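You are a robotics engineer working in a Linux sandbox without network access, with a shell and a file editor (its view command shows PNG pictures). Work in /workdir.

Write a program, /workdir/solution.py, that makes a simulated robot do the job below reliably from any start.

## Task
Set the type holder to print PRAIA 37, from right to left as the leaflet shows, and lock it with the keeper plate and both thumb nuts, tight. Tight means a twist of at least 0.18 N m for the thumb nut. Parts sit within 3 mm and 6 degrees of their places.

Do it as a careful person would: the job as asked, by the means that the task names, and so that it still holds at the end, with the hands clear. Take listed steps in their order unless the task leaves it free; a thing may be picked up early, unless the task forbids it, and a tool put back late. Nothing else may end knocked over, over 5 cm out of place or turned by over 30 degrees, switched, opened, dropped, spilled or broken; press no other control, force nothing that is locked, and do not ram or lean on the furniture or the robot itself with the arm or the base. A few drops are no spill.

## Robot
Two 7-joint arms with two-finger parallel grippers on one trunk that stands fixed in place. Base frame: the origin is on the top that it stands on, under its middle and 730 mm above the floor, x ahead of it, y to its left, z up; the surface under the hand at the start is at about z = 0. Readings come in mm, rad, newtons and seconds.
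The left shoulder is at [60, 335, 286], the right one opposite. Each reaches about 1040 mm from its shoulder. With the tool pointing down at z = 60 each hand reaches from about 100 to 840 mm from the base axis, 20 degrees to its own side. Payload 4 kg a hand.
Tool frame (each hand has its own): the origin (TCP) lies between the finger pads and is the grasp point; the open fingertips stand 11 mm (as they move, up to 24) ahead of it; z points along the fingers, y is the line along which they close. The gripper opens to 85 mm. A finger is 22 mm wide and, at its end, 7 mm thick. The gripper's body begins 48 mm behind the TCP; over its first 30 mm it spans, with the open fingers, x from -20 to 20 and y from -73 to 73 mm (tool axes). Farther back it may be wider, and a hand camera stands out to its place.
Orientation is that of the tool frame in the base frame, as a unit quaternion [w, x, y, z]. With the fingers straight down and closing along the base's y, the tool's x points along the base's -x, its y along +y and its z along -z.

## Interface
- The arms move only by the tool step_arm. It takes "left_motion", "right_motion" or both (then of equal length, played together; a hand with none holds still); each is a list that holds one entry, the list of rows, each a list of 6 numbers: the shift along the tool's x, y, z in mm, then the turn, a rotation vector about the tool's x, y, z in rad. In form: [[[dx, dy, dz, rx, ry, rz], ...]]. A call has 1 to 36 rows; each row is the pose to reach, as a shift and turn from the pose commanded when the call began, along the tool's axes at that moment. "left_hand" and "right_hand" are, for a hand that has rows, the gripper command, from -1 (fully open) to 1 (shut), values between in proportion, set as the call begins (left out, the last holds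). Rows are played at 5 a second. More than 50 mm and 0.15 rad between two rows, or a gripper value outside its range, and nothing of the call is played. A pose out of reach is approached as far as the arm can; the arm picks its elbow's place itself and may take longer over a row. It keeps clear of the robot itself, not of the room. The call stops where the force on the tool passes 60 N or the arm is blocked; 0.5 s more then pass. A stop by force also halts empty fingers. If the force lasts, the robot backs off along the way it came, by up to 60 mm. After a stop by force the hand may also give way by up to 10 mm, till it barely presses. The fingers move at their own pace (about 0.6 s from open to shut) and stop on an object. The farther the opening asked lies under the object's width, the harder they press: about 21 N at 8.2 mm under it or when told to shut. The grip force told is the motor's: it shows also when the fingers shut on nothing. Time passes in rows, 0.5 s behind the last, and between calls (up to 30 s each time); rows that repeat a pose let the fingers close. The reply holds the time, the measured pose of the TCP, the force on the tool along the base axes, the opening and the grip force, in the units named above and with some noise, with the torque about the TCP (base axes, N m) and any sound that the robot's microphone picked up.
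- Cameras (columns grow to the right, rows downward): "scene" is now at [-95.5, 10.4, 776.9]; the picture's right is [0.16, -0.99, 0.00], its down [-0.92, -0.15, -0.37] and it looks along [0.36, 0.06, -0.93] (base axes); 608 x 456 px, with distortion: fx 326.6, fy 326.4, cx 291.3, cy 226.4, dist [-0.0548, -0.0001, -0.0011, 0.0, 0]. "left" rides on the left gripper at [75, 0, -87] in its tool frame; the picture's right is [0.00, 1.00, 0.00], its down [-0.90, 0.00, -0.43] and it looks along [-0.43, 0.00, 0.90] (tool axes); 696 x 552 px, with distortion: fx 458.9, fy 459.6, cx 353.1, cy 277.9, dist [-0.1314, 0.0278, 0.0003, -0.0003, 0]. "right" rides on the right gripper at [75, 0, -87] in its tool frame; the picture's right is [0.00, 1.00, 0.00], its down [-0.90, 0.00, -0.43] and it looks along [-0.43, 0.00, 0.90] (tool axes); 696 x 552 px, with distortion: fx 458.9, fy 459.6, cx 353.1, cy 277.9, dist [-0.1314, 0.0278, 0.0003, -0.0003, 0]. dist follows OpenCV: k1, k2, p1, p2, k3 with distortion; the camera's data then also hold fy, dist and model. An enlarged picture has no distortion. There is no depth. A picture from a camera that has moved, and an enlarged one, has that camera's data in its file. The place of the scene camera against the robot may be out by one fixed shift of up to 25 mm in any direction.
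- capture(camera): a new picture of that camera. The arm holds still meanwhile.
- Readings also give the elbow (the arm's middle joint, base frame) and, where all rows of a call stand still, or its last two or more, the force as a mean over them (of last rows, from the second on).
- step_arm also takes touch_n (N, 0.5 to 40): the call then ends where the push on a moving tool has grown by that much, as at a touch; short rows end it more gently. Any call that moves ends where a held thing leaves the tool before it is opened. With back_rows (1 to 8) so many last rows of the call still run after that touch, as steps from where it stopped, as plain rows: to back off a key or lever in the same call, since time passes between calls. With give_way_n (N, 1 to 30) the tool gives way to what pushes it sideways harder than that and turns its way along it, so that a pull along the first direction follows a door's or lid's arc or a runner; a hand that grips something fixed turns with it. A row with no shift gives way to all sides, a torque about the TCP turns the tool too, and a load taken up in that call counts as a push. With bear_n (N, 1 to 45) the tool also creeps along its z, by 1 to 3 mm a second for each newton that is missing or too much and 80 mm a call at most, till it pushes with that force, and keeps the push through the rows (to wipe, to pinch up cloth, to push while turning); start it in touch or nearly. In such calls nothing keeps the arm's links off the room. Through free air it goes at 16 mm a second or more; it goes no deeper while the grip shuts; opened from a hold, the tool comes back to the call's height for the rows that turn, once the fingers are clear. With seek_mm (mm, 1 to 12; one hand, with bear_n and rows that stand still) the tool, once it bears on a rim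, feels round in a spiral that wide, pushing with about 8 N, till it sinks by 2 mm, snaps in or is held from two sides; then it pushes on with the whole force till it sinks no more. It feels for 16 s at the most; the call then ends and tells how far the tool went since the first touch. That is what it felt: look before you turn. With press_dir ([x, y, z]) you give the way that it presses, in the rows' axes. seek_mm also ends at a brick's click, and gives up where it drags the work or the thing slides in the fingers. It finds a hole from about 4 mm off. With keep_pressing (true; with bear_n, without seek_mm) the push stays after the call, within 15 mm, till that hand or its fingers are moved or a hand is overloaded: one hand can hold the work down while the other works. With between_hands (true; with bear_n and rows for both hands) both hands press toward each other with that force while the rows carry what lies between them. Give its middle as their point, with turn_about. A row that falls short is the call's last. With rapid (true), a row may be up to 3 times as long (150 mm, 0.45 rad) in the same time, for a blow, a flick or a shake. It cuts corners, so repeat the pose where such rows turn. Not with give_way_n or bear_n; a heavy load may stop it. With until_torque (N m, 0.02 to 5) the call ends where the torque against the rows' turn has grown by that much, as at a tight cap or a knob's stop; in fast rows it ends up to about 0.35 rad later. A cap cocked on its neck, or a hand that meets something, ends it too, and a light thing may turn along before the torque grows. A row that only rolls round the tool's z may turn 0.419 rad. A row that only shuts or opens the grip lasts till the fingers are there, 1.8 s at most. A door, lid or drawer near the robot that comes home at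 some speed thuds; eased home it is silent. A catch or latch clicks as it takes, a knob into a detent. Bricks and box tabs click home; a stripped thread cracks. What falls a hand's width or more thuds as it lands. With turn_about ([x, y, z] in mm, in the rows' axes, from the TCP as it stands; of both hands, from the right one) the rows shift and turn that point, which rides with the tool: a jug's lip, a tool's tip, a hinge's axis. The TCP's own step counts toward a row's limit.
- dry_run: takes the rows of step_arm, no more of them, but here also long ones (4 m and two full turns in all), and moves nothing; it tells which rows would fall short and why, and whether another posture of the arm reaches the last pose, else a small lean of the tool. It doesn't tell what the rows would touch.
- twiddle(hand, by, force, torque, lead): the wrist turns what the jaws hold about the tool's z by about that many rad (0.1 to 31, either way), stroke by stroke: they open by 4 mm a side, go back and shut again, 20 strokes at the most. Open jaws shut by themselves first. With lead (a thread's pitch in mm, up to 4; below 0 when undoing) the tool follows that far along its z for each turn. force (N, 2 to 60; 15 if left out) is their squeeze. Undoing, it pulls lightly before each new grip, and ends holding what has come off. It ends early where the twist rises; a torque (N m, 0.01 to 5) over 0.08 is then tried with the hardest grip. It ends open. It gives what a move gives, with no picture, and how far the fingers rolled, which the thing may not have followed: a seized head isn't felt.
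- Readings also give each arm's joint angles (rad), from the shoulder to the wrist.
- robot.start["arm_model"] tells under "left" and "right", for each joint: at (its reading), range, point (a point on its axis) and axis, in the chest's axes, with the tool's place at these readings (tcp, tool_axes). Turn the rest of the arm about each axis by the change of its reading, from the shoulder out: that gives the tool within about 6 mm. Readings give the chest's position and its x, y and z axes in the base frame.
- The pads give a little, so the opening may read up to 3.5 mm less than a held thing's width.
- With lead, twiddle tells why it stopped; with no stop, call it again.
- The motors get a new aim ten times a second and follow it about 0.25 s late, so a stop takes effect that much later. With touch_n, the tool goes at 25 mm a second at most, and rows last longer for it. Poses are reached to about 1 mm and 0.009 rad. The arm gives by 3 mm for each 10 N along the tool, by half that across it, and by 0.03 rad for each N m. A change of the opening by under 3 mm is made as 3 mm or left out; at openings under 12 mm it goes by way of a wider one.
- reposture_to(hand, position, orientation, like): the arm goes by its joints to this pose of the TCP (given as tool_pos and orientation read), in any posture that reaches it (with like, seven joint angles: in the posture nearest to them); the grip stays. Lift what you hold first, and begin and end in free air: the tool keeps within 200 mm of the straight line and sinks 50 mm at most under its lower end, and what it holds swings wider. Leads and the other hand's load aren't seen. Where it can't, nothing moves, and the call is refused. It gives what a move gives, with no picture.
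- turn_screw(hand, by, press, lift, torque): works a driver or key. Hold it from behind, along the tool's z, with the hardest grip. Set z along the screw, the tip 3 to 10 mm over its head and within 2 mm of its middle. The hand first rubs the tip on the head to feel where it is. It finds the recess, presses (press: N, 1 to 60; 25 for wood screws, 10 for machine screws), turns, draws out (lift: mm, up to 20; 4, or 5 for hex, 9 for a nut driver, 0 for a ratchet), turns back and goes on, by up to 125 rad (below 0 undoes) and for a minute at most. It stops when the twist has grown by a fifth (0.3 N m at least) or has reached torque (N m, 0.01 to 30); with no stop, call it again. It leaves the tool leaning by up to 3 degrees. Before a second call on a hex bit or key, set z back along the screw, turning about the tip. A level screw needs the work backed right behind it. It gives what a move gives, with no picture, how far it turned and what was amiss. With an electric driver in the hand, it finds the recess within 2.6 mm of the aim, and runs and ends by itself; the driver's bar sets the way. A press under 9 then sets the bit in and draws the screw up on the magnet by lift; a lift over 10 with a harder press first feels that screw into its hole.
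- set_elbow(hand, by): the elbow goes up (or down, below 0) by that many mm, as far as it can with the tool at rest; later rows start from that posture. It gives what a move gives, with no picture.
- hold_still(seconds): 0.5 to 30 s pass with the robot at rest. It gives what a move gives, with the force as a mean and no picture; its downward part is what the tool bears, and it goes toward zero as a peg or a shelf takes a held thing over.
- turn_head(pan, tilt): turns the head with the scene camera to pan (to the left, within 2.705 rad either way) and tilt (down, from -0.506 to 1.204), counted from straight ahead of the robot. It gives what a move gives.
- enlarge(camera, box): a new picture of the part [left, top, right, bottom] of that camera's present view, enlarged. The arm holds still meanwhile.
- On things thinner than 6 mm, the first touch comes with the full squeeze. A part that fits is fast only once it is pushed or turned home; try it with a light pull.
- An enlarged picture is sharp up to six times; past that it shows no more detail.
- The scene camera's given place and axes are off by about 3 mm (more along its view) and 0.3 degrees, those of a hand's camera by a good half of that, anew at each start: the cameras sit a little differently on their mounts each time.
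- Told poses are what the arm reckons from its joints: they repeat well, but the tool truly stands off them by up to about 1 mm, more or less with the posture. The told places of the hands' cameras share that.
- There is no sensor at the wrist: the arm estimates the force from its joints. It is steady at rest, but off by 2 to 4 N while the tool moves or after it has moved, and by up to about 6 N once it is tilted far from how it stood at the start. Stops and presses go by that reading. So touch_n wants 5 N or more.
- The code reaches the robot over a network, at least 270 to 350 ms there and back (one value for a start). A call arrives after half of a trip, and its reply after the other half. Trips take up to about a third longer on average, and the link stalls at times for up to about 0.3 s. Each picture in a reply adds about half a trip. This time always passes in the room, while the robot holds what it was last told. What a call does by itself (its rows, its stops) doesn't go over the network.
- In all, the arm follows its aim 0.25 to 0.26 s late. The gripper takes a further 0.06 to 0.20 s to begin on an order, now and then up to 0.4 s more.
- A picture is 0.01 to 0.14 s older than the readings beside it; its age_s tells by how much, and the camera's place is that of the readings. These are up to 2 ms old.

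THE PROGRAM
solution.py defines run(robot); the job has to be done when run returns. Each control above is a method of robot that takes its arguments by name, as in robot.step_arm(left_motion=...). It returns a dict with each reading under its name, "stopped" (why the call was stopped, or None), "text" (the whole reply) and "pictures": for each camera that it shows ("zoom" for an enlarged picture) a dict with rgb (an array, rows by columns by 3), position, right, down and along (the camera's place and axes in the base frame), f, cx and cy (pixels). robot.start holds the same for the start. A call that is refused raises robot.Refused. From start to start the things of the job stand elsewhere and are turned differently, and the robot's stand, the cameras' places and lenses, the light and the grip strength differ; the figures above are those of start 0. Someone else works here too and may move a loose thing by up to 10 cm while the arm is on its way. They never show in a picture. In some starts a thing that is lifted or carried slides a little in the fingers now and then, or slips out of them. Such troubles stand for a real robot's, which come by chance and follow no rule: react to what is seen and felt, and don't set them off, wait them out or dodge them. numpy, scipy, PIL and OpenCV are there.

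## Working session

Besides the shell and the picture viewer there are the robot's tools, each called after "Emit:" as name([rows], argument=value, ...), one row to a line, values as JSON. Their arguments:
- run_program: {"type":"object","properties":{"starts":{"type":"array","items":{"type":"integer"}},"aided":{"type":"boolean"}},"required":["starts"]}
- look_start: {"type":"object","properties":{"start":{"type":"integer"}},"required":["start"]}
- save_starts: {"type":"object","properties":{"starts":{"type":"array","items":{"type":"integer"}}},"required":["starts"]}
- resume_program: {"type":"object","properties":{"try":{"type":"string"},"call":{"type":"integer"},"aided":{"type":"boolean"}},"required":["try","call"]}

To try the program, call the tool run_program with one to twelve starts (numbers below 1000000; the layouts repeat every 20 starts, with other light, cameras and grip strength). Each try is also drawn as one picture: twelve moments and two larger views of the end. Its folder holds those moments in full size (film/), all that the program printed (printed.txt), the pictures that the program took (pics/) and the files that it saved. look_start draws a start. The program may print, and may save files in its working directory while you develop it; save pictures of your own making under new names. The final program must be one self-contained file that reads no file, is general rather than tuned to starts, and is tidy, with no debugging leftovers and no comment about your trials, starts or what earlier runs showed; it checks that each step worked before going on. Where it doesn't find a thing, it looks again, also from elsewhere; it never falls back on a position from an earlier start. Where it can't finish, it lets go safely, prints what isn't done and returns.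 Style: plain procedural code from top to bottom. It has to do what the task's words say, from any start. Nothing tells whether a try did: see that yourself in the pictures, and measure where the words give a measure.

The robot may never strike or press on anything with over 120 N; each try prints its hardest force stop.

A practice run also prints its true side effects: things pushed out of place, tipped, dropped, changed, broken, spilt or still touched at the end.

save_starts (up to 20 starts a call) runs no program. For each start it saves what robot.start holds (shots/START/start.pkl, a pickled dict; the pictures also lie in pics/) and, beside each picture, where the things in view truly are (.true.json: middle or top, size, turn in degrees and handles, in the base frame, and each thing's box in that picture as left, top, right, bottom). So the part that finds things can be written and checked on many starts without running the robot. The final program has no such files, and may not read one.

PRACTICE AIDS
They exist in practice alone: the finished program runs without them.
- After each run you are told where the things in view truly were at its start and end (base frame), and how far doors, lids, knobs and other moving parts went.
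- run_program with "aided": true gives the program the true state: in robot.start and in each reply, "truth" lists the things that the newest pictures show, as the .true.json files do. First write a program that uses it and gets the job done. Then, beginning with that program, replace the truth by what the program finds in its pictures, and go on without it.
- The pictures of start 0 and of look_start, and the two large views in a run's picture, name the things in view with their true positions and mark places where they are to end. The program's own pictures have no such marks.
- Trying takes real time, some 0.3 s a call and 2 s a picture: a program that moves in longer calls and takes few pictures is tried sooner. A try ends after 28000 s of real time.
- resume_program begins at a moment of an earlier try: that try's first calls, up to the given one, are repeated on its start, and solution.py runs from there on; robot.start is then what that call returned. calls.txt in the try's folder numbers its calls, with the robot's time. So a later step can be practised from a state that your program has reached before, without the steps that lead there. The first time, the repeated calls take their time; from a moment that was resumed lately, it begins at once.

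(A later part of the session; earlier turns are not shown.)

```bash
cd /workdir && sed -n 420,860p solution.py
```

```text
    """What in a rectified view is compared with the part's template."""
    if name not in ("holder", "plate"):
        return np.log(view[..., 0] + 20)
    bright, pink, yellow = against_table(pic, view)
    foreign = np.clip((pink - 0.03) / 0.06, 0, 1)
    if name == "holder":
        return np.dstack([foreign, 2 * np.clip((pink + yellow / 2 - 0.3) / 0.22, 0, 1)])
    return foreign * np.clip((bright + 0.45) / 0.3, 0, 1) * np.clip((0.2 - yellow) / 0.15, 0, 1)


def search(pic, names, guess, radius, turns=None):
    """The best template match near the guess for each name, as (score, name, pose), best first."""
    height, cell, all_turns = search_plan(names[0])
    margin = int(radius / cell)
    half = radius * 1.42 + max(norm(template(name).shape[:2]) for name in names) * cell / 2 + 2 * cell
    view = layers_for(names[0], pic, rectify(pic, guess @ frame(z=height), half, cell))
    view = (view + np.random.default_rng(0).normal(0, 0.02, view.shape)).astype(np.float32)
    mid = view.shape[0] // 2
    best = {name: (-1.0, name, guess) for name in names}
    for turn in all_turns if turns is None else turns:
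        turned = cv2.warpAffine(view, cv2.getRotationMatrix2D((mid, mid), np.degrees(turn), 1), view.shape[:2])
        eye = apply(inv(guess @ frame(z=height, yaw=turn)), pic["pose"][:3, 3])
        for name in names:
            wanted = template(name, tuple(eye[:2] / eye[2])) if name == "nut" else template(name)
            rows, cols = np.array(wanted.shape[:2]) // 2 + margin
            window = turned[mid - rows:mid + rows + 1, mid - cols:mid + cols + 1]
            _, score, _, at = cv2.minMaxLoc(cv2.matchTemplate(window, wanted, cv2.TM_CCOEFF_NORMED))
            if score > best[name][0]:
                best[name] = score, name, guess @ frame(yaw=turn) @ frame(*(np.array(at) - margin) * cell)
    return sorted(best.values(), key=lambda found: -found[0])


def behind(points, eye, box, grow):
    """Which points a box hides from the eye."""
    rays = eye - points + 1e-9
    a, b = (np.array(box[0]) - grow - points) / rays, (np.array(box[1]) + grow - points) / rays
    return np.maximum(np.minimum(a, b).max(1), 0) < np.minimum(np.maximum(a, b).min(1), 1)


def visible_edges(pic, name, rows, pose, covers):
    eye = apply(inv(pose), pic["pose"][:3, 3])
    rays = (eye - rows[:, :3]) / norm(eye - rows[:, :3], axis=1)[:, None]
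    keep = ((rays * rows[:, 6:9]).sum(1) > 0.03) & ((rays * rows[:, 9:12]).sum(1) >= 0)
    keep &= in_view(pic, apply(pose, rows[:, :3]))
    if name in GLYPHS:
        low, high = boxes_of(name)[0]
        keep &= ~behind(rows[:, :3], eye, (low, (*high[:2], FACE_TOP - BEVEL_HEIGHT)), -0.1)
    for place, box in pic["covers"] + list(covers):
        local = inv(place) @ pose
        keep &= ~behind(apply(local, rows[:, :3]), apply(local, eye), box, 0.3)
    return rows[keep]


def edge_offsets(pic, pixels, normals, contrast, reach):
    """How far along its normal the strongest edge lies from each pixel, and how strong it is."""
    steps = np.arange(-np.ceil(reach) - 1, np.ceil(reach) + 1.1, 0.5)
    lines = pixels[:, None] + normals[:, None] * steps[:, None]
    profile = sum(sample(pic["rgb"], lines + normals[:, None, ::-1] * [s, -s]) for s in (-1.5, 0, 1.5)) / 3
    slope = profile[:, 2:] - profile[:, :-2]
    size = np.where(contrast[:, None], 1.5 * np.maximum(slope[..., 0], 0), norm(slope, axis=2))
    before, here, after, steps = size[:, :-2], size[:, 1:-1], size[:, 2:], steps[2:-2]
    peaks = np.where((here >= before) & (here > after), here, 0)
    at = np.arange(len(pixels)), np.argmax(np.sqrt(peaks) * np.exp(-0.5 * (steps / reach) ** 2), 1)
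    between = (before[at] - after[at]) / (before[at] - 2 * here[at] + after[at] - 1e-6)
    return steps[at[1]] + 0.25 * np.clip(between, -1, 1), peaks[at]


def fit_edges(pic, name, guess, spread, reach, covers=()):
    """Fit a part's edges to a picture; gives the pose and the share of the edges that was found.

    spread is how far the guess may be out in x, y, z and about them; reach how far edges are sought.
    """
    pivot = guess @ frame(z=search_plan(name)[0])

    def moved(change):
        return pivot @ rigid(change[:3], change[3:]) @ inv(pivot) @ guess

    scale = pic["f"][0] / norm(pivot[:3, 3] - pic["pose"][:3, 3])
    prior, change = np.diag(1 / np.square(spread)), np.zeros(6)
    for turn, pixel_reach in enumerate(np.geomspace(max(reach * scale, 2.5), 2.0, 12)):
        pose = moved(change)
        rows = glyph_edges(name) if name in GLYPHS and turn < 5 else edges_of(name)
        rows = visible_edges(pic, name, rows, pose, covers)
        if len(rows) < 25:
            return guess, 0.0
        pixels = project(pic, apply(pose, rows[:, :3]))
        tangents = project(pic, apply(pose, rows[:, :3] + 0.01 * rows[:, 3:6])) - pixels
        normals = tangents[:, ::-1] * [-1, 1] / (norm(tangents, axis=1)[:, None] + 1e-12)
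        offsets, strength = edge_offsets(pic, pixels, normals, rows[:, 12], pixel_reach)
        weights = np.minimum(strength / 10, 1) ** 2 / (1 + (offsets / (0.45 * pixel_reach)) ** 2) ** 2
        weights *= (2 / pixel_reach) ** 3
        slopes = np.array([((project(pic, apply(moved(change + step), rows[:, :3])) - pixels) * normals).sum(1)
                           for step in 1e-5 * np.eye(6)]) / 1e-5
        change += np.linalg.solve((slopes * weights) @ slopes.T + prior,
                                  slopes @ (weights * offsets) - prior @ change)
    lengthwise = (abs(rows[:, 3]) > 0.7).astype(int)
    rarity = 1 / (np.bincount(lengthwise)[lengthwise] + 15)
    return moved(change), np.average((abs(offsets) < 0.8) & (strength > 3), weights=rarity)


def best_fit(pic, name, guess, spread, reach, covers=()):
    """Fit the edges, and again from a little to each side in case the fit was caught by a shadow."""
    best = fit_edges(pic, name, guess, spread, reach, covers)
    for shift in ((1, 0), (-1, 0), (0, 1), (0, -1)):
        if 0.3 < best[1] < 0.93:
            other = fit_edges(pic, name, best[0] @ frame(*shift), spread, 1.0, covers)
            best = other if other[1] > best[1] + 0.03 else best
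    return best


def measure(pic, name, guess, radius, spread, turns=None, covers=()):
    """The pose of a part that lies within radius of the guess, or None where it isn't there."""
    rivals = tuple(GLYPHS) if name in GLYPHS and turns is None else (name,)
    _, found, match = search(pic, rivals, guess, radius, turns)[0]
    reach = 2 * search_plan(name)[1]
    starts = [(guess, 1.5), (guess, reach), (match, reach)]
    if found != name:
        starts.append((guess @ frame(yaw=np.pi), 1.5))
    fits = [best_fit(pic, name, start, spread, reach, covers) for start, reach in starts]
    pose, share = max(fits, key=lambda fit: fit[1])
    enough = 0.85 if found != name else 0.75 if name == "plate" else 0.6
    return nearest_twin(name, pose, guess) if share > enough else None


# ---------------------------------------------------------------------------------------------
# Moving the arms
# ---------------------------------------------------------------------------------------------

def command(w, control, **arguments):
    """Call a control that the robot may refuse, and keep its readings; true if it was carried out."""
    try:
        w["now"].update(getattr(w["robot"], control)(**arguments))
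    except w["robot"].Refused:
        return False
    return True


def tool_pose(w, hand):
    turn = Rotation.from_quat(np.roll(w["now"][hand + "_orientation"], -1))
    return rigid(w["now"][hand + "_tool_pos"], turn.as_rotvec())


def between(a, b, share):
    change = inv(a) @ b
    return a @ rigid(share * change[:3, 3], share * rotvec_of(change))


def rows_to(w, hand, poses):
    changes = [inv(w["aim"][hand]) @ pose for pose in poses]
    return {hand + "_motion": [[np.r_[change[:3, 3], rotvec_of(change)].tolist() for change in changes]]}


def play(w, hand, poses, opening=None, **options):
    """Play poses as rows and keep track of the commanded pose; true if they were played to the end."""
    if opening is not None:
        options[hand + "_hand"] = float(1 - opening / 42.5)
    for rows in np.array_split(np.array(poses), -(-len(poses) // 36)):
        if not command(w, "step_arm", **rows_to(w, hand, rows), **options):
            return False
        tool, stopped = tool_pose(w, hand), w["now"]["stopped"]
        if stopped or norm((tool - rows[-1])[:3, 3]) > 15:
            line = [between(a, b, k / 10) for a, b in zip([w["aim"][hand], *rows], rows) for k in range(11)]
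            on_line = min(line, key=lambda pose: norm((pose - tool)[:3, 3]))
            w["aim"][hand] = on_line if "on the row's line" in str(stopped) else tool
            return False
        w["aim"][hand] = rows[-1]
    return True


def move(w, hand, waypoints, pace=40.0, opening=None, free=True, **options):
    """Go through waypoints at up to pace mm a row, easing in and out.

    After a move in free air the measured pose corrects the record of the commanded one.
    """
    path = [w["aim"][hand], *waypoints]
    changes = [inv(a) @ b for a, b in zip(path, path[1:])]
    marks = np.cumsum([0] + [max(norm(c[:3, 3]) / pace, norm(rotvec_of(c)) / 0.14, 1e-6) for c in changes])
    count = int(np.ceil(marks[-1] + min(marks[-1], 2)))
    speeds = np.minimum(np.minimum(np.arange(1, count + 1), np.arange(count, 0, -1)), 3)
    places = np.interp(np.cumsum(speeds) / speeds.sum() * marks[-1], marks, np.arange(len(path)))
    legs = np.minimum(places.astype(int), len(changes) - 1)
    poses = [between(path[leg], path[leg + 1], place - leg) for leg, place in zip(legs, places)]
    arrived = play(w, hand, poses, opening, **options)
    if arrived and free:
        w["aim"][hand] = between(w["aim"][hand], tool_pose(w, hand), 0.5)
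    return arrived


def set_jaws(w, hand, opening):
    play(w, hand, [w["aim"][hand]] * 2, opening)


def rise(w, hand, height):
    move(w, hand, [frame(z=height) @ w["aim"][hand]], pace=15)


def polar(hand, tool):
    """A tool pose as bearing and distance of the wrist from the shoulder, height, roll and lean."""
    wrist = tool[:3, 3] - TOOL_LENGTH * tool[:3, 2] - SHOULDER * [1, SIDES[hand], 1]
    bearing = np.arctan2(wrist[1], wrist[0])
    heading = np.arctan2(tool[1, 0] + tool[0, 1], tool[0, 0] - tool[1, 1])
    lean = rotvec_of(tool @ inv(frame(yaw=heading) @ DOWN))
    roll = wrap(SIDES[hand] * (bearing - heading) - ROLL_OFFSET)
    return np.array([bearing, norm(wrist[:2]), tool[2, 3], roll, lean[0], lean[1]])


def from_polar(hand, values):
    bearing, distance, height, roll, *lean = values
    tool = rigid(ANY, (*lean, 0)) @ frame(yaw=bearing - SIDES[hand] * (roll + ROLL_OFFSET)) @ DOWN
    wrist = SHOULDER[:2] * [1, SIDES[hand]] + distance * np.array([np.cos(bearing), np.sin(bearing)])
    tool[:3, 3] = *(wrist + TOOL_LENGTH * tool[:2, 2]), height
    return tool


def strain(hand, tool):
    """How awkward a pose is for an arm: about 0 at ease, 1 near a limit, infinite out of reach."""
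    bearing, distance, height, roll, _, _ = polar(hand, tool)
    lift = height - TOOL_LENGTH * tool[2, 2] - SHOULDER[2]
    span = np.hypot(distance, lift)
    if not (WRIST_REACH[0] < distance and span < WRIST_REACH[1] and abs(roll) < ROLL_LIMIT and abs(bearing) < 1.7):
        return np.inf
    dip = np.arccos((span ** 2 + FOREARM ** 2 - UPPER_ARM ** 2) / (2 * span * FOREARM)) - np.arctan2(lift, distance)
    forearm = [np.cos(dip) * np.cos(bearing), np.cos(dip) * np.sin(bearing), -np.sin(dip)]
    if tool[:3, 2] @ forearm < np.cos(WRIST_BEND):
        return np.inf
    stretch = (2 * span - sum(WRIST_REACH)) / np.ptp(WRIST_REACH)
    across = np.interp(roll, (0, 1), (0, 0.35)) + np.interp(distance, (520, 620), (0, 0.15)) - SIDES[hand] * bearing
    return (roll / ROLL_LIMIT) ** 6 + stretch ** 8 + max(abs(bearing) / 1.6, across / 1.48) ** 10


def obstacles(w, but=None):
    """A search tree of points in everything that stands on the table."""
    things = [apply(t["pose"], points_of(t["name"])) for t in w["things"] if t is not but and t["state"] != "held"]
    return cKDTree(np.vstack(things + [w["clutter"], robot_points()]))


def clearance(tree, points, enough):
    return min(tree.query(points, distance_upper_bound=enough)[0].min(), enough)


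def hand_room(tree, tool, *openings):
    """How much room a hand has, up to 12 mm; its body is given a wider berth than its fingers."""
    fingers = apply(tool, np.vstack([finger_points(opening) for opening in openings]))
    return min(clearance(tree, fingers, 12.0), clearance(tree, apply(tool, wrist_points()), 16.0) - 4)


def can_reach(w, hand, waypoints):
    try:
        reply = w["robot"].dry_run(**rows_to(w, hand, waypoints))
    except w["robot"].Refused:
        return False
    return "would fall short" not in reply["text"]


def route(w, hand, target):
    """Waypoints round the shoulder to the target, well clear of things.

    They rise early, sink late and swing no farther ahead than they must.
    """
    start, end = polar(hand, w["aim"][hand]), polar(hand, target)
    bend, roll = w["now"][hand + "_joint angles"][5:]
    if bend > 0 and lean_of(w["aim"][hand]) < LEANING:
        start[3] = roll + wrap(start[3] - roll)
    load = [apply(t["in_hand"], fill(boxes_of(t["name"]), 12.0)) for t in w["things"] if t["state"] == "held"]
    body = np.vstack([fill(finger_boxes(w["now"][hand + "_opening"]), 12.0), wrist_points(), *load])
    berths = ((obstacles(w), PART_BERTH), (cKDTree(w["clutter"]), CLUTTER_BERTH))
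    ahead = max(start[1] * np.cos(start[0]), end[1] * np.cos(end[0]), WRIST_REACH[0] + 30)
    even = np.linspace(0, 1, 25)
    early, late = 1 - (1 - even) ** 3, even ** 3
    options = []
    for lift, rolling in product((0, 20, 45, 80, 130, 190), (even, late, early)):
        values = start + (end - start) * np.c_[even, even, early if end[2] > start[2] else late, rolling, even, even]
        values[:, 1] /= np.maximum(values[:, 1] * np.cos(values[:, 0]) / ahead, 1)
        ceiling = SHOULDER[2] - TOOL_LENGTH + np.sqrt(np.maximum((WRIST_REACH[1] - 15) ** 2 - values[:, 1] ** 2, 0))
        values[:, 2] = np.maximum(values[:, 2], np.minimum(min(start[2], end[2]) + lift, ceiling))
        waypoints = [from_polar(hand, row) for row in values]
        swept = [apply(pose, body) for pose in waypoints]
        lack = sum((1 - clearance(tree, points, berth) / berth) ** 3 for tree, berth in berths for points in swept)
        lack += sum(max(1 - points[:, 2].min() / PART_BERTH, 0) ** 3 for points in swept)
        options.append((lack + lift / 5000, waypoints + [target]))
        if lack < 0.002:
            break
    options.sort(key=lambda option: option[0])
    fair = [waypoints for lack, waypoints in options if lack < options[0][0] + 0.15]
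    return next((waypoints for waypoints in fair if len(fair) == 1 or can_reach(w, hand, waypoints)), fair[0])


def follow_route(w, hand, target, opening=None):
    """Go to a pose. A leaning tool draws the elbow down, so it goes in stages with the elbow raised between them."""
    pace = 26 if any(thing["state"] == "held" for thing in w["things"]) else 45
    leaning = max(lean_of(target), lean_of(w["aim"][hand])) > LEANING
    for stage in np.array_split(route(w, hand, target), 4 if leaning else 1):
        if not move(w, hand, stage, pace, opening):
            return False
        if w["now"][hand + "_elbow"][2] < LOWEST_ELBOW:
            command(w, "set_elbow", hand=hand, by=LOWEST_ELBOW + 80 - w["now"][hand + "_elbow"][2])
    return True


def reposture(w, hand, target):
    """Go to a pose by the joints, in the posture nearest to the parked one."""
    orientation = np.roll(Rotation.from_matrix(target[:3, :3]).as_quat(), 1).tolist()
    command(w, "reposture_to", hand=hand, position=target[:3, 3].tolist(), orientation=orientation, like=PARKED_JOINTS)
    w["aim"][hand] = tool_pose(w, hand)


def park(w, hand):
    """Swing an arm out to its side, elbow up, clear of the other arm and of the head camera's view.

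    A wrist that is bent the wrong way comes over by way of a nearly straight one.
    """
    if hand not in w["working"]:
        return
    side = SIDES[hand]
    target = from_polar(hand, (side * 1.5, 370, 260, 0, 0, 0))
    if not follow_route(w, hand, target):
        rise(w, hand, 60)
        follow_route(w, hand, target)
    if w["aim"][hand][2, 3] > 220 and apart(w["aim"][hand], target) < 300:
        if w["now"][hand + "_joint angles"][5] < 0:
            reposture(w, hand, from_polar(hand, (side * 1.5, 320, 297, 0, side * 0.67, 0)))
        reposture(w, hand, target)
    w["working"].discard(hand)


def take_turn(w, hand):
    for other in w["working"] - {hand}:
        park(w, other)
    w["working"].add(hand)


def travel(w, hand, target, opening=None):
    take_turn(w, hand)
    return follow_route(w, hand, target, opening)


# ---------------------------------------------------------------------------------------------
# Mapping the table and calibrating the cameras
# ---------------------------------------------------------------------------------------------

FROM_AFAR = (6, 6, 1.5, 0.004, 0.004, 0.1)
STANDING = (3, 3, 0.7, 0.004, 0.004, 0.1)
UNCALIBRATED = (8, 8, 15, 0.008, 0.008, 0.1)
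JUST_SEEN = (0.2, 0.2, 0.2, 0.002, 0.002, 0.002)
ON_STUD = (1, 1, 1.5, 0.01, 0.01, 0.1)
IN_FINGERS = (1.5, 1.5, 1.5, 0.06, 0.06, 0.06)
SMALL_TURNS = np.radians([-3, 0, 3])


def outline(mask, pic, points):
    cv2.fillConvexPoly(mask, cv2.convexHull(np.round(project(pic, points)).astype(np.int32)), 1)


def convex(mask):
    hull = cv2.convexHull(cv2.findNonZero(mask.astype(np.uint8)))
    return cv2.fillConvexPoly(np.zeros(mask.shape, np.uint8), hull, 1) > 0


@cache
def robot_points():
    """The robot's fixed parts: the camera post with its foot and the two arm bases."""
    angles = np.linspace(0, 2 * np.pi, 32, endpoint=False)
    columns = [(0, 0, 60, 12), (0, 0, 34, 400)] + [(SHOULDER[0], s * SHOULDER[1], 50, 340) for s in (1, -1)]
    return np.array([(x + r * np.cos(a), y + r * np.sin(a), z)
                     for x, y, r, top in columns for a in angles for z in np.arange(top, 0, -10)])


def mask_of(things, pic):
    mask = np.zeros(pic["rgb"].shape[:2], np.uint8)
    for thing in things:
        for box in boxes_of(thing["name"]):
            outline(mask, pic, apply(thing["pose"], fill([box], 500)))
    return mask


def mask_of_robot(pic):
    """Where the camera post and the parked arms' shoulders hide the table."""
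    mask = np.zeros(pic["rgb"].shape[:2], np.uint8)
    ball = fill([((-1, -1, -1), (1, 1, 1))], 0.7)
    ball *= 68 / norm(ball, axis=1)[:, None]
    links = [(ANY, 200 * UP)]
    for side in SIDES.values():
        shoulder = SHOULDER * [1, side, 1]
        links += [(shoulder * [1, 1, 0], shoulder), (shoulder, shoulder + [0, 40 * side, 210])]
    for a, b in links:
        outline(mask, pic, np.vstack([a + ball, b + ball]))
    return cv2.dilate(mask, disc(3))


def map_clutter(w, pic):
    """Points round everything else on the table, as high as its outline in the picture allows."""
    table, hidden = bare_table(pic), mask_of_robot(pic)
    other = convex(regions(table, 1)[0]) & ~table & (cv2.dilate(mask_of(w["things"], pic), disc(3)) + hidden == 0)
    other = cv2.morphologyEx(other.astype(np.uint8), cv2.MORPH_OPEN, disc(4))
    paper = other & (against_table(pic, pic["rgb"])[0] > -0.15)

    cell = 8.0
    grid = plane_grid(360, 760, cell) + [400, 0, 0]

    def seen(mask, z):
        pixels = project(pic, grid.reshape(-1, 3) + z * UP).reshape(*grid.shape[:2], 2)
        return sample(mask.astype(np.float32), pixels) > 0.5

    footprint = seen(other & (pic["rgb"][..., 1] < GLARE - 10), 0).astype(np.uint8)
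    footprint |= cv2.dilate(cv2.erode(footprint, disc(3)), disc(14)) & seen(hidden & ~table, 0)
    breadth = 2 * cell * cv2.dilate(cv2.distanceTransform(footprint, cv2.DIST_L2, 3), disc(8))
    tallest = footprint * np.interp(breadth, (0, 50, 75), (0, 50, 170))
    for leaflet in regions(seen(paper, 0), 400):
        depth = cell * np.cumsum(np.maximum.accumulate(convex(leaflet), 1), 1)
        tallest = np.where(cv2.dilate(depth, disc(1)) > 0, LEAFLET_SLOPE * depth, tallest)
    points, standing = [], tallest > 0
    for z in np.arange(0, 280, cell):
        standing &= seen(~table, z) & (tallest >= z)
        rim = standing & (cv2.erode(standing.astype(np.uint8), disc(2)) == 0) | standing & (tallest < z + cell)
        points.append(grid[rim] + z * UP)
    w["clutter"] = np.vstack(points)
    w["table"] = grid[seen(table, 0)]


def small_spots(w, pic):
    """Places where something of the size of a slug or a nut stands."""
    cell = 2.0
    grid = plane_grid(370, 620, cell) + [350, 0, 12]
    pixels = project(pic, grid.reshape(-1, 3)).reshape(*grid.shape[:2], 2)
    known = sample(mask_of(w["things"], pic), pixels)
    set_slugs = sample(mask_of([thing for thing in w["things"] if thing["name"] in GLYPHS], pic), pixels)
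    off_table = (sample(bare_table(pic).astype(np.float32), pixels) < 0.5).astype(np.uint8)
    large = cv2.dilate(cv2.morphologyEx(off_table, cv2.MORPH_OPEN, disc(11)) | known, disc(2))
    near_table = cv2.erode(off_table, disc(12)) == 0
    loose_brass = (sample(brass(pic).astype(np.float32), pixels) > 0.5) > cv2.dilate(set_slugs, disc(1))
    mask = ((off_table > large) | loose_brass).astype(np.float32)
    peaks = cv2.GaussianBlur(mask, (0, 0), 7 / cell) - cv2.GaussianBlur(mask, (0, 0), 22 / cell)
    peaks *= near_table | (known > 0)
    spots = []
    while peaks.max() > 0.3:
        row, column = np.unravel_index(peaks.argmax(), peaks.shape)
        spots.append(grid[row, column])
        cv2.circle(peaks, (int(column), int(row)), int(20 / cell), 0, -1)
    return spots
```

```bash
cd /workdir && sed -n 860,1280p solution.py
```

```text
def shift_holder(w, pose):
    """Record where the holder stands; what is set in it goes along."""
    change = frame(*pose[:2, 3], 0, yaw_of(pose)) @ inv(w["holder"]["pose"])
    for thing in w["things"]:
        if thing["state"] == "set":
            thing["pose"] = change @ thing["pose"]


def correct_head_camera(w, change):
    told = w["head_view"]["told"]
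    w["correction"]["scene"] = inv(told) @ change @ told @ w["correction"]["scene"]
    w["head_view"]["pose"] = told @ w["correction"]["scene"]


def add_standing(w, name, pose):
    """Record a part that stands on the table; false if it lies on another one or a close look said otherwise."""
    pose = frame(*pose[:2, 3], 0, yaw_of(pose))
    if any(thing["name"] == name and apart(thing["pose"], pose) < 6 for thing in w["doubted"]):
        return False
    others = np.vstack([apply(thing["pose"], points_of(thing["name"])) for thing in w["things"]])
    if clearance(cKDTree(others), apply(pose, points_of(name) * [0.9, 0.9, 1]), POINT_SPACING) < POINT_SPACING / 2:
        return False
    w["things"].append({"name": name, "pose": pose, "state": "loose"})
    return True


def find_holder(w, wide):
    """Find the holder in a head camera's picture; the first time this also tells that camera's height."""
    first = not w["things"]
    matches = [search(wide, ("holder",), frame(320), 330, turns)[0] for turns in np.split(search_plan("holder")[2], 3)]
    guesses = [match[2] for match in sorted(matches, key=lambda match: -match[0])]
    for guess in guesses if first else [w["holder"]["pose"], *guesses]:
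        covers = [(guess @ inv(w["holder"]["pose"]) @ place, box) for place, box in set_covers(w)]
        close_up = enlarge(w, wide, guess[:3, 3], 150)
        pose = measure(close_up, "holder", guess, 15, UNCALIBRATED if first else FROM_AFAR, SMALL_TURNS, covers)
        if pose is not None:
            if first:
                correct_head_camera(w, frame(z=-pose[2, 3]))
                w["things"].append(w["holder"])
            shift_holder(w, pose)
            return True
    return False


def survey(w, head_pose):
    """With both arms aside, find the holder, the parts that stand on the table and the clutter.

    Gives the spots where something else was seen, or None if the holder wasn't found.
    """
    for hand in SIDES:
        park(w, hand)
    command(w, "turn_head", pan=head_pose[0], tilt=head_pose[1])
    wide = w["head_view"] = capture(w, "scene")
    w["things"] = [thing for thing in w["things"] if thing["state"] == "set"]
    if not find_holder(w, wide):
        return None
    if "plate" in missing(w):
        pose = measure(wide, "plate", frame(280), 420, FROM_AFAR)
        if pose is not None:
            add_standing(w, "plate", pose)
    close_ups, unexplained = [], []
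    for spot in small_spots(w, wide):
        if not any(in_view(pic, [spot], 50)[0] for pic in close_ups):
            close_ups.append(enlarge(w, wide, spot, 105))
        pic = min(close_ups, key=lambda p: abs(project(p, [spot]) / p["rgb"].shape[1::-1] - 0.5).max())
        matches = [search(pic, names, frame(*spot[:2]), 12)[0] for names in (tuple(GLYPHS), ("nut",))]
        score, name, pose = max(matches, key=lambda match: match[0])
        pose, share = fit_edges(pic, name, pose, FROM_AFAR, 1.0)
        if not (score > 0.7 and share > 0.55 and add_standing(w, name, pose)):
            unexplained.append(spot)
    w["doubted"].clear()
    map_clutter(w, wide)
    return unexplained


def overlook(hand, place, height, roll, back):
    """A tool pose from which the hand camera looks down on a place."""
    values = polar(hand, frame(*place[:2, 3], height) @ DOWN)
    values[3] = roll
    return from_polar(hand, values) @ frame(x=-back)


def set_covers(w, but=None):
    """The boxes of the parts in the holder, which hide some of its edges."""
    return [(t["pose"], box) for t in w["things"] if t["state"] == "set" and t is not but and t is not w["holder"]
            for box in boxes_of(t["name"])]


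def landmark(w):
    """What best tells where the holder is: the holder itself, or the plate once that lies on its studs."""
    return next((t for t in w["things"] if t["name"] == "plate" and t["state"] == "set"), w["holder"])


def calibrate(w, hand):
    """Find how a hand camera truly sits on its mount, from three views of the holder."""
    views, mark = [], landmark(w)
    for height, roll, back in ((170, 1.7, 45), (115, -0.2, 20), (125, -2.1, 20)):
        if not travel(w, hand, overlook(hand, w["holder"]["pose"], height, roll, back), 85):
            return False
        pic = capture(w, hand)
        pose = measure(pic, mark["name"], mark["pose"], 45, UNCALIBRATED, SMALL_TURNS, set_covers(w, mark))
        if pose is None:
            return False
        pose = pose @ inv(mark["pose"]) @ w["holder"]["pose"]
        views.append((pic["told"], inv(pic["pose"]) @ pose))
    corners = fill([((-70, -70, 20), (70, 70, 20))], 500)

    def misfit(v):
        wanted = apply(frame(v[6], v[7], 0, v[8]), corners)
        errors = [apply(told @ rigid(v[:3], v[3:6]) @ seen, corners) - wanted for told, seen in views]
        return np.r_[np.ravel(errors), 0.1 * v[:3], 80 * v[3:6]]

    fit = least_squares(misfit, np.r_[np.zeros(6), pose[:2, 3], yaw_of(pose)])
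    if abs(fit.fun).max() > 1.5:
        return False
    holder = frame(*fit.x[6:8], 0, fit.x[8])
    if not w["calibrated"]:
        change = frame(*(holder - w["holder"]["pose"])[:2, 3])
        correct_head_camera(w, change)
        for thing in w["things"]:
            thing["pose"] = change @ thing["pose"]
        map_clutter(w, w["head_view"])
    shift_holder(w, holder)
    w["correction"][hand] = rigid(fit.x[:3], fit.x[3:6])
    w["calibrated"].add(hand)
    return True


# ---------------------------------------------------------------------------------------------
# Finding a part that the head camera misses, however it lies, by its edges in several close views
# ---------------------------------------------------------------------------------------------

@cache
def wireframe(name):
    """Edge rows round all faces of a part, about its middle."""
    if name == "nut":
        rims = [ring((0, 0, z), NUT_RADIUS, 0, 20, NUT_LOBE) for z in (NUT_TOP, COLLAR_TOP)]
        upper = np.vstack([rims[0], ring((0, 0, NUT_TOP), NUT_BORE, 0, 8)])
        lower = np.vstack([rims[1], ring(ANY, NUT_BORE, 0, 8), ring(ANY, COLLAR_RADIUS, 0, 12)])
        walls = np.vstack([*rims, lower[-12:], *(edge(a, b, UP, count=1, trim=0.5) for a, b
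                                                 in zip(rims[0][::2, :3], rims[1][::2, :3]))])
        lower[:, 6:9], walls[:, 6:9] = -UP, walls[:, :3] * [1, 1, 0] / NUT_RADIUS
        rows = np.vstack([upper, lower, walls])
    elif name == "plate":
        rows = np.vstack([edges_of(name)[::5], *(edge(a, b, out, count=5) for z in (0, PLATE_TOP)
                                                 for a, b, out in sides(-PLATE_X, PLATE_X, PLATE_Y, z))])
    else:
        x, rows = WIDTHS[name] / 2, []
        for y, rim, cap, face in ((FOOT_Y, BEVEL_HEIGHT, 0, -UP), (BODY_Y, FACE_TOP - BEVEL_HEIGHT, FACE_TOP, UP)):
            rows += [edge(a, b, face, count=3, trim=0.2)
                     for a, b, _ in sides(BEVEL_WIDTH - x, x - BEVEL_WIDTH, y - BEVEL_WIDTH, cap)]
            for (a, b, out), (c, d, _) in zip(sides(-x, x, y, rim), sides(-x, x, y, FOOT_TOP)):
                ends = [(a, b), (a, c), (b, d)] + [(c, d)] * int(abs(out[1]))
                rows += [edge(p, q, out, count=4, trim=0.15) for p, q in ends]
        rows = np.vstack(rows)
    return np.c_[apply(inv(middle_of(name)), rows[:, :3]), rows[:, 3:9]].reshape(-1, 3, 3)


def plausible(w, pic, name):
    """Where in a picture a part may be, going by its colour and by what else is known to be there."""
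    bright = against_table(pic, pic["rgb"])[0]
    own = brass(pic) | (bright < {"plate": np.inf, "nut": -0.4}.get(name, -np.inf))
    own = cv2.morphologyEx(own.astype(np.uint8), cv2.MORPH_CLOSE, disc(5))
    others = mask_of([thing for thing in w["things"] if thing["name"] not in ("holder", "plate")], pic)
    for tool, box in pic["covers"]:
        outline(others, pic, apply(tool, fill([box], 500)))
    return own & (cv2.dilate(others, disc(3)) == 0)


def edge_distances(pic, mask):
    """For each of 12 directions, how far each pixel is from an edge near the mask that faces that way."""
    edges = (cv2.Canny(pic["rgb"].astype(np.uint8), 16, 32, L2gradient=True) > 0) & (cv2.dilate(mask, disc(9)) > 0)
    dx, dy = (cv2.Sobel(pic["rgb"], -1, *order) for order in ((1, 0), (0, 1)))
    facing = np.angle(np.square(dx + 1j * dy).sum(2)) / 2
    return np.array([cv2.distanceTransform(np.uint8(~edges | (abs(wrap(facing - k * np.pi / 12, np.pi)) > 0.35)),
                                           cv2.DIST_L2, 3) for k in range(12)])


def edge_match(views, name, centres, turns, reach):
    """For many poses of a part at once, how well its edges lie within reach pixels of those seen, up to 1."""
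    wire = np.einsum("nij,mkj->knmi", turns, wireframe(name), optimize=True)
    wire[0] += centres[:, None]
    total, count = 0, 10
    for pic, distances in views:
        rays = wire[0] - pic["pose"][:3, 3]
        x, y = (project(pic, wire[0].reshape(-1, 3)).T + 0.5).astype(int).reshape(2, *rays.shape[:2])
        normals = np.cross(rays, wire[1]) @ pic["pose"][:3, :2]
        facing = np.round(np.arctan2(normals[..., 1], normals[..., 0]) * 12 / np.pi).astype(int) % 12
        gaps = distances[facing, y.clip(0, distances.shape[1] - 1), x.clip(0, distances.shape[2] - 1)]
        weights = np.clip(-np.einsum("nmi,nmi->nm", rays, wire[2]) / norm(rays[:, :1], axis=2), 0, 0.7)
        total, count = total + (weights / (1 + (gaps / reach) ** 2)).sum(1), count + weights.sum(1)
    return total / (count - 9) + 0.03 * np.minimum(wire[0, ..., 2].min(1) + 0.5, 0)


def locate(w, pics, name, spot):
    """The pose of a part near a spot, by a random search that narrows on the best poses; or None."""
    masks = [plausible(w, pic, name) for pic in pics]
    cells = fill([((-56, -56, 4), (56, 56, 52))], 4.0) + spot * [1, 1, 0]
    votes = sum(sample(mask, project(pic, cells)[None])[0] * in_view(pic, cells) for pic, mask in zip(pics, masks))
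    known = cKDTree(np.vstack([apply(thing["pose"], points_of(thing["name"])) for thing in w["things"]]))
    nearness = np.exp(-norm((cells - spot)[:, :2], axis=1) / 25)
    odds = np.maximum(votes - 1.0, 0) ** 3 * (known.query(cells)[0] > 3) * nearness
    if np.count_nonzero(odds) < 30:
        return None
    views = [(pic, edge_distances(pic, mask)) for pic, mask in zip(pics, masks)]
    random = np.random.default_rng(len(w["traces"]))
    arms = norm(np.cross(abs(wireframe(name)[:, 0]).max(0), np.eye(3)), axis=1)
    resting = [(frame(yaw=yaw) @ stance)[:3, :3] for stance in stances(name) for yaw in np.radians(range(0, 360, 3))]
    centres, turns = random.choice(cells, 6000, p=odds / odds.sum()), random.choice(resting, 6000)
    for size, keep in zip(np.geomspace(5, 0.25, 45), np.geomspace(1200, 12, 45).astype(int)):
        count = len(centres)
        steps = size * random.normal(size=(count, max(1500 // count, 2), 6)) * random.integers(2, size=(count, 1, 6))
        steps[:, 0] = 0
        nudges = Rotation.from_rotvec((steps[..., 3:] / arms).reshape(-1, 3)).as_matrix().reshape(count, -1, 3, 3)
        centres, turns = (centres[:, None] + steps[..., :3]).reshape(-1, 3), (turns[:, None] @ nudges).reshape(-1, 3, 3)
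        scores = edge_match(views, name, centres, turns, 1 + 1.5 * size)
        best = scores.reshape(count, -1).argmax(1) + np.arange(count) * steps.shape[1]
        best = best[np.argsort(-scores[best])[:keep]]
        centres, turns = centres[best], turns[best]
    pose = rigid(centres[0], rotvec_of(turns[0])) @ inv(middle_of(name))
    if name == "nut":
        pose = pose @ frame(yaw=np.arctan2(pose[2, 1], pose[2, 0]))
    return pose if scores.max() > (0.55 if name == "nut" else 0.64) else None


def vantage_points(hand, spot, tree):
    """Up to three tool poses within easy reach from which the hand camera sees a spot from different sides."""
    tour, eye = [], frame(x=75)
    for back, roll in product((-10, -70, 45), (1.9, 0, -1.9, 1, -1, 2.4, -2.4)):
        tool = overlook(hand, frame(*spot[:2]), 125, roll, back)
        if (len(tour) < 3 and all(apart(tool @ eye, other @ eye) > 65 for other in tour)
                and strain(hand, tool) < 2 and hand_room(tree, tool, 85) > 11):
            tour.append(tool)
    return sorted(tour, key=lambda tool: -polar(hand, tool)[3])


def look_round(w, name, spot):
    """Look at a spot from several sides with a hand camera; gives the part's pose if it lies near it."""
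    tours = {hand: vantage_points(hand, spot, obstacles(w)) for hand in SIDES}
    for hand in sorted(SIDES, key=lambda h: (len(tours[h]), h in w["calibrated"], h in w["working"]), reverse=True):
        if len(tours[hand]) > 1 and (hand in w["calibrated"] or calibrate(w, hand)):
            pics = [capture(w, hand) for tool in tours[hand] if travel(w, hand, tool, 85)]
            if len(pics) > 1:
                return locate(w, pics, name, spot)
    return None


def missing(w):
    """The parts of the job that aren't on the map."""
    wanted = Counter(step["name"] for step in list_steps())
    return list((wanted - Counter(thing["name"] for thing in w["things"])).elements())


def likely_places(w, name, spots):
    """Where to seek a part: where it was last, where something unknown was seen, and then all over."""
    known = [thing["pose"] for thing in w["things"] if thing["name"] == name]
    last = next((trace["pose"][:3, 3] for trace in w["traces"] if trace["name"] == name
                 and all(apart(trace["pose"], pose) > 10 for pose in known)), BEHIND_TRUNK)
    everywhere = fill([((BEHIND_TRUNK[0], -400, 0), (435, 400, 0))], 100)
    places = [last]
    for group in (spots, [BEHIND_TRUNK], everywhere):
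        for place in sorted(group, key=lambda place: norm(place - last)):
            if all(norm((place - other)[:2]) > 35 for other in places):
                places.append(place)
    return places


def take_stock(w, effort):
    """Map the table anew and seek what is missing from close by, the more widely the greater the effort."""
    w["traces"][:0] = [thing for thing in w["things"] if thing["state"] != "set"]
    spots = survey(w, HEAD_POSES[effort])
    if spots is None:
        return False
    studs = [w["holder"]["pose"] @ frame(x) for x in (STUD_X, -STUD_X)]
    for name in missing(w):
        for place in likely_places(w, name, spots)[:4 * 3 ** effort]:
            pose = look_round(w, name, place)
            if pose is not None:
                screwed_on = name == "nut" and min(apart(pose, stud) for stud in studs) < 3
                w["things"].append({"name": name, "pose": pose, "state": "on stud" if screwed_on else "loose"})
                map_clutter(w, w["head_view"])
                break
    return True


# ---------------------------------------------------------------------------------------------
# Choosing a grip and picking a part up
# ---------------------------------------------------------------------------------------------

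def grip(tips, width, flaw=0.0):
    """A grip across a width, from the fingertips' pose in the part's frame; "hold" is the tool's."""
    return {"hold": tips @ frame(z=-fingertip(width)), "width": width, "opening": width + 9, "flaw": flaw}


def setting_grips(name, place, beside=False):
    """The grips from above with which a part can be set. The fingers mustn't overlap a slug's neighbour."""
    width, height = {"plate": (2 * PLATE_Y, 1.5), "nut": (2 * NUT_RADIUS, 10.5)}.get(name, (2 * BODY_Y, FOOT_TOP + 3))
    along = WIDTHS[name] / 2 - 12.3 if beside else 0.0
    headings = np.linspace(0, 2 * np.pi, 10 if name == "nut" else 2, endpoint=False)
    return [{**grip(twin @ frame(along, 0, height, heading) @ DOWN, width), "place": place @ inv(twin)}
            for twin, heading in product(twins(name), headings)]


@cache
def moving_grips(name):
    """The grips from all round a part where the pads get a fair hold; the plate is also taken by a rail."""
    if name == "plate":
        spans = ((-PLATE_Y, PLATE_Y), (-PLATE_Y, -WINDOW_Y), (WINDOW_Y, PLATE_Y))
        return [grip(frame(x, (a + b) / 2, z, heading) @ DOWN, b - a, (abs(x) + abs(a + b)) / 30 + z / 3)
                for x, (a, b), z, heading in product((0, 12, -12, 24, -24), spans, (1.5, 3), (0, np.pi))]
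    axes = [frame(yaw=yaw) for yaw in np.radians(range(0, 360, 45 if name == "nut" else 90))]
    axes += [rigid(ANY, (side * np.pi / 2, 0, 0)) for side in (1, -1)]
    grips = []
    for axis, lean in product(axes, np.radians(range(0, 360, 10))):
        centred = middle_of(name) @ axis @ rigid(ANY, (0, lean, 0))
        x, y, z = apply(inv(centred), points_of(name)).T
        for along, depth in product((0, 5, -5, 9, -9), (6, 4, 2, 0, -2, -4)):
            outside = np.maximum(abs(x - along) - 11, z - depth)
            half = round(y[outside < 2].max(initial=0), 1)
            area = POINT_SPACING ** 2 * np.sum((outside < 0) & (y > half - 0.1))
            if area > 40 and half < 30:
                grips.append(grip(centred @ frame(along, 0, depth), 2 * half, 100 / area + abs(along) / 20))
    return sorted(grips, key=lambda choice: choice["flaw"])


def over_table(pose, choice):
    """Whether a hand with this grip comes from above and stays off the table."""
    tool = pose @ choice["hold"]
    return (lean_of(tool) < 1.15 and apply(tool, wrist_points())[:, 2].min() > 9
            and all(apply(tool, finger_points(choice[gap]))[:, 2].min() > 1 for gap in ("width", "opening")))


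def viewpoint(name, tool):
    """From where the hand looks at a part that it is about to grip, or has let go."""
    return tool @ (frame(x=-25, z=-85) if name == "plate" else frame(x=-20, z=-48))


def reach_cost(w, hand, tool):
    """The strain of a pose, raised near those in which the hand has failed before."""
    cost = strain(hand, tool)
    for other, failed, penalty in w["failures"]:
        if other == hand and apart(failed, tool) < 40:
            cost += penalty * max(1 - apart(failed, tool) / 40 - norm(rotvec_of(inv(failed) @ tool)) / 0.5, 0)
    return cost


def grip_cost(w, hand, name, pose, choice, tree):
    """The lower the better, for ease of reach and room round the hand; infinite where it can't be."""
    tool = pose @ choice["hold"]
    view = viewpoint(name, tool)
    cost = max(reach_cost(w, hand, tool), strain(hand, view))
    if cost > 9:
        return np.inf
    room = min(hand_room(tree, tool, choice["opening"], choice["width"]), hand_room(tree, view, choice["opening"]))
    return cost + np.interp(room, (1.8, 3.5, 12), (5, 2, 0), left=np.inf)


def pick_options(w, thing, pose, grips, tree):
    """The ways to pick a part up from a pose."""
    options = []
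    for hand, choice in product(SIDES, [choice for choice in grips if over_table(pose, choice)]):
        tool = pose @ choice["hold"]
        cost = grip_cost(w, hand, thing["name"], pose, choice, tree)
        if cost < 9:
            cost += choice["flaw"] + 2 * lean_of(tool) ** 2 + 0.5 * (hand not in w["working"])
            options.append({**choice, "hand": hand, "tool": tool, "cost": cost, "thing": thing, "spot": pose})
    return options


def setting_cost(w, plan):
    """How awkward it is to set a part by a plan; for a nut the wrist needs room to roll either way."""
    roll = polar(plan["hand"], plan["end"])[3] if plan["thing"]["name"] == "nut" else 0
    return reach_cost(w, plan["hand"], plan["end"]) + abs(roll)


def plan_direct(w, thing, pose, step, tree):
    """The best way to take a part that stands in this pose straight to its place, or None."""
    plans = pick_options(w, thing, pose, step["grips"], tree) if stands_on_table(pose) else []
    for plan in plans:
        plan["end"] = w["holder"]["pose"] @ plan["place"] @ plan["hold"]
        plan["cost"] += setting_cost(w, plan)
    return min((plan for plan in plans if plan["cost"] < 12), key=lambda plan: plan["cost"], default=None)


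def onward_cost(w, thing, pose, step, tree):
    """How hard it is to take a part on from a pose: to its place if it stands, else to stand it up."""
    if stands_on_table(pose):
        plan = plan_direct(w, thing, pose, step, tree)
        return plan["cost"] - 0.8 if plan else np.inf
    righting = (choice for choice in moving_grips(thing["name"])
                if over_table(frame(), choice) and over_table(pose, choice))
    return min((grip_cost(w, hand, thing["name"], pose, choice, tree)
                for hand, choice in product(SIDES, islice(righting, 6))), default=np.inf)


def free_spot(w, plan, stance, step, tree):
    """A pose on the bare table where a part can be put down in a stance and then be gripped well."""
    thing, spots = plan["thing"], fill([((150, -270, 0), (450, 330, 0))], 30)
    spots = spots[cKDTree(w["table"]).query_ball_point(spots, 24, return_length=True) >= 24]
    merit = np.minimum(tree.query(spots)[0], 70) - 0.08 * norm(spots - thing["pose"][:3, 3], axis=1)
    merit -= 0.2 * np.maximum(230 - spots[:, 0], 0)
    yaws = yaw_of(plan["tool"] @ inv(stance @ plan["hold"])) + np.radians(sorted(range(-180, 180, 30), key=abs))
    for enough, spot, yaw in product((0.8, 2.5), spots[np.argsort(-merit)[:40]], yaws):
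        pose = frame(*spot[:2], 0, yaw) @ stance
        if (grip_cost(w, plan["hand"], thing["name"], pose, plan, tree) < enough
                and clearance(tree, apply(pose, points_of(thing["name"])), 12.0) >= 12
                and onward_cost(w, thing, pose, step, tree) < enough):
            return pose
    return None


def plan_move(w, thing, step):
    """A way to bring a part to a free spot, upright if one safe move can do that, or None."""
    tree = obstacles(w, thing)
    options = pick_options(w, thing, thing["pose"], moving_grips(thing["name"]), tree)
    ways = [(plan["cost"] + 2 * lean_of(stance @ plan["hold"]) ** 2 + 3.5 * tilt_of(stance), plan, stance)
            for plan, stance in product(options, stances(thing["name"])) if over_table(stance, plan)]
    for _, plan, stance in sorted(ways, key=lambda way: way[0])[:40:5]:
        spot = free_spot(w, plan, stance, step, tree)
        if spot is not None:
```

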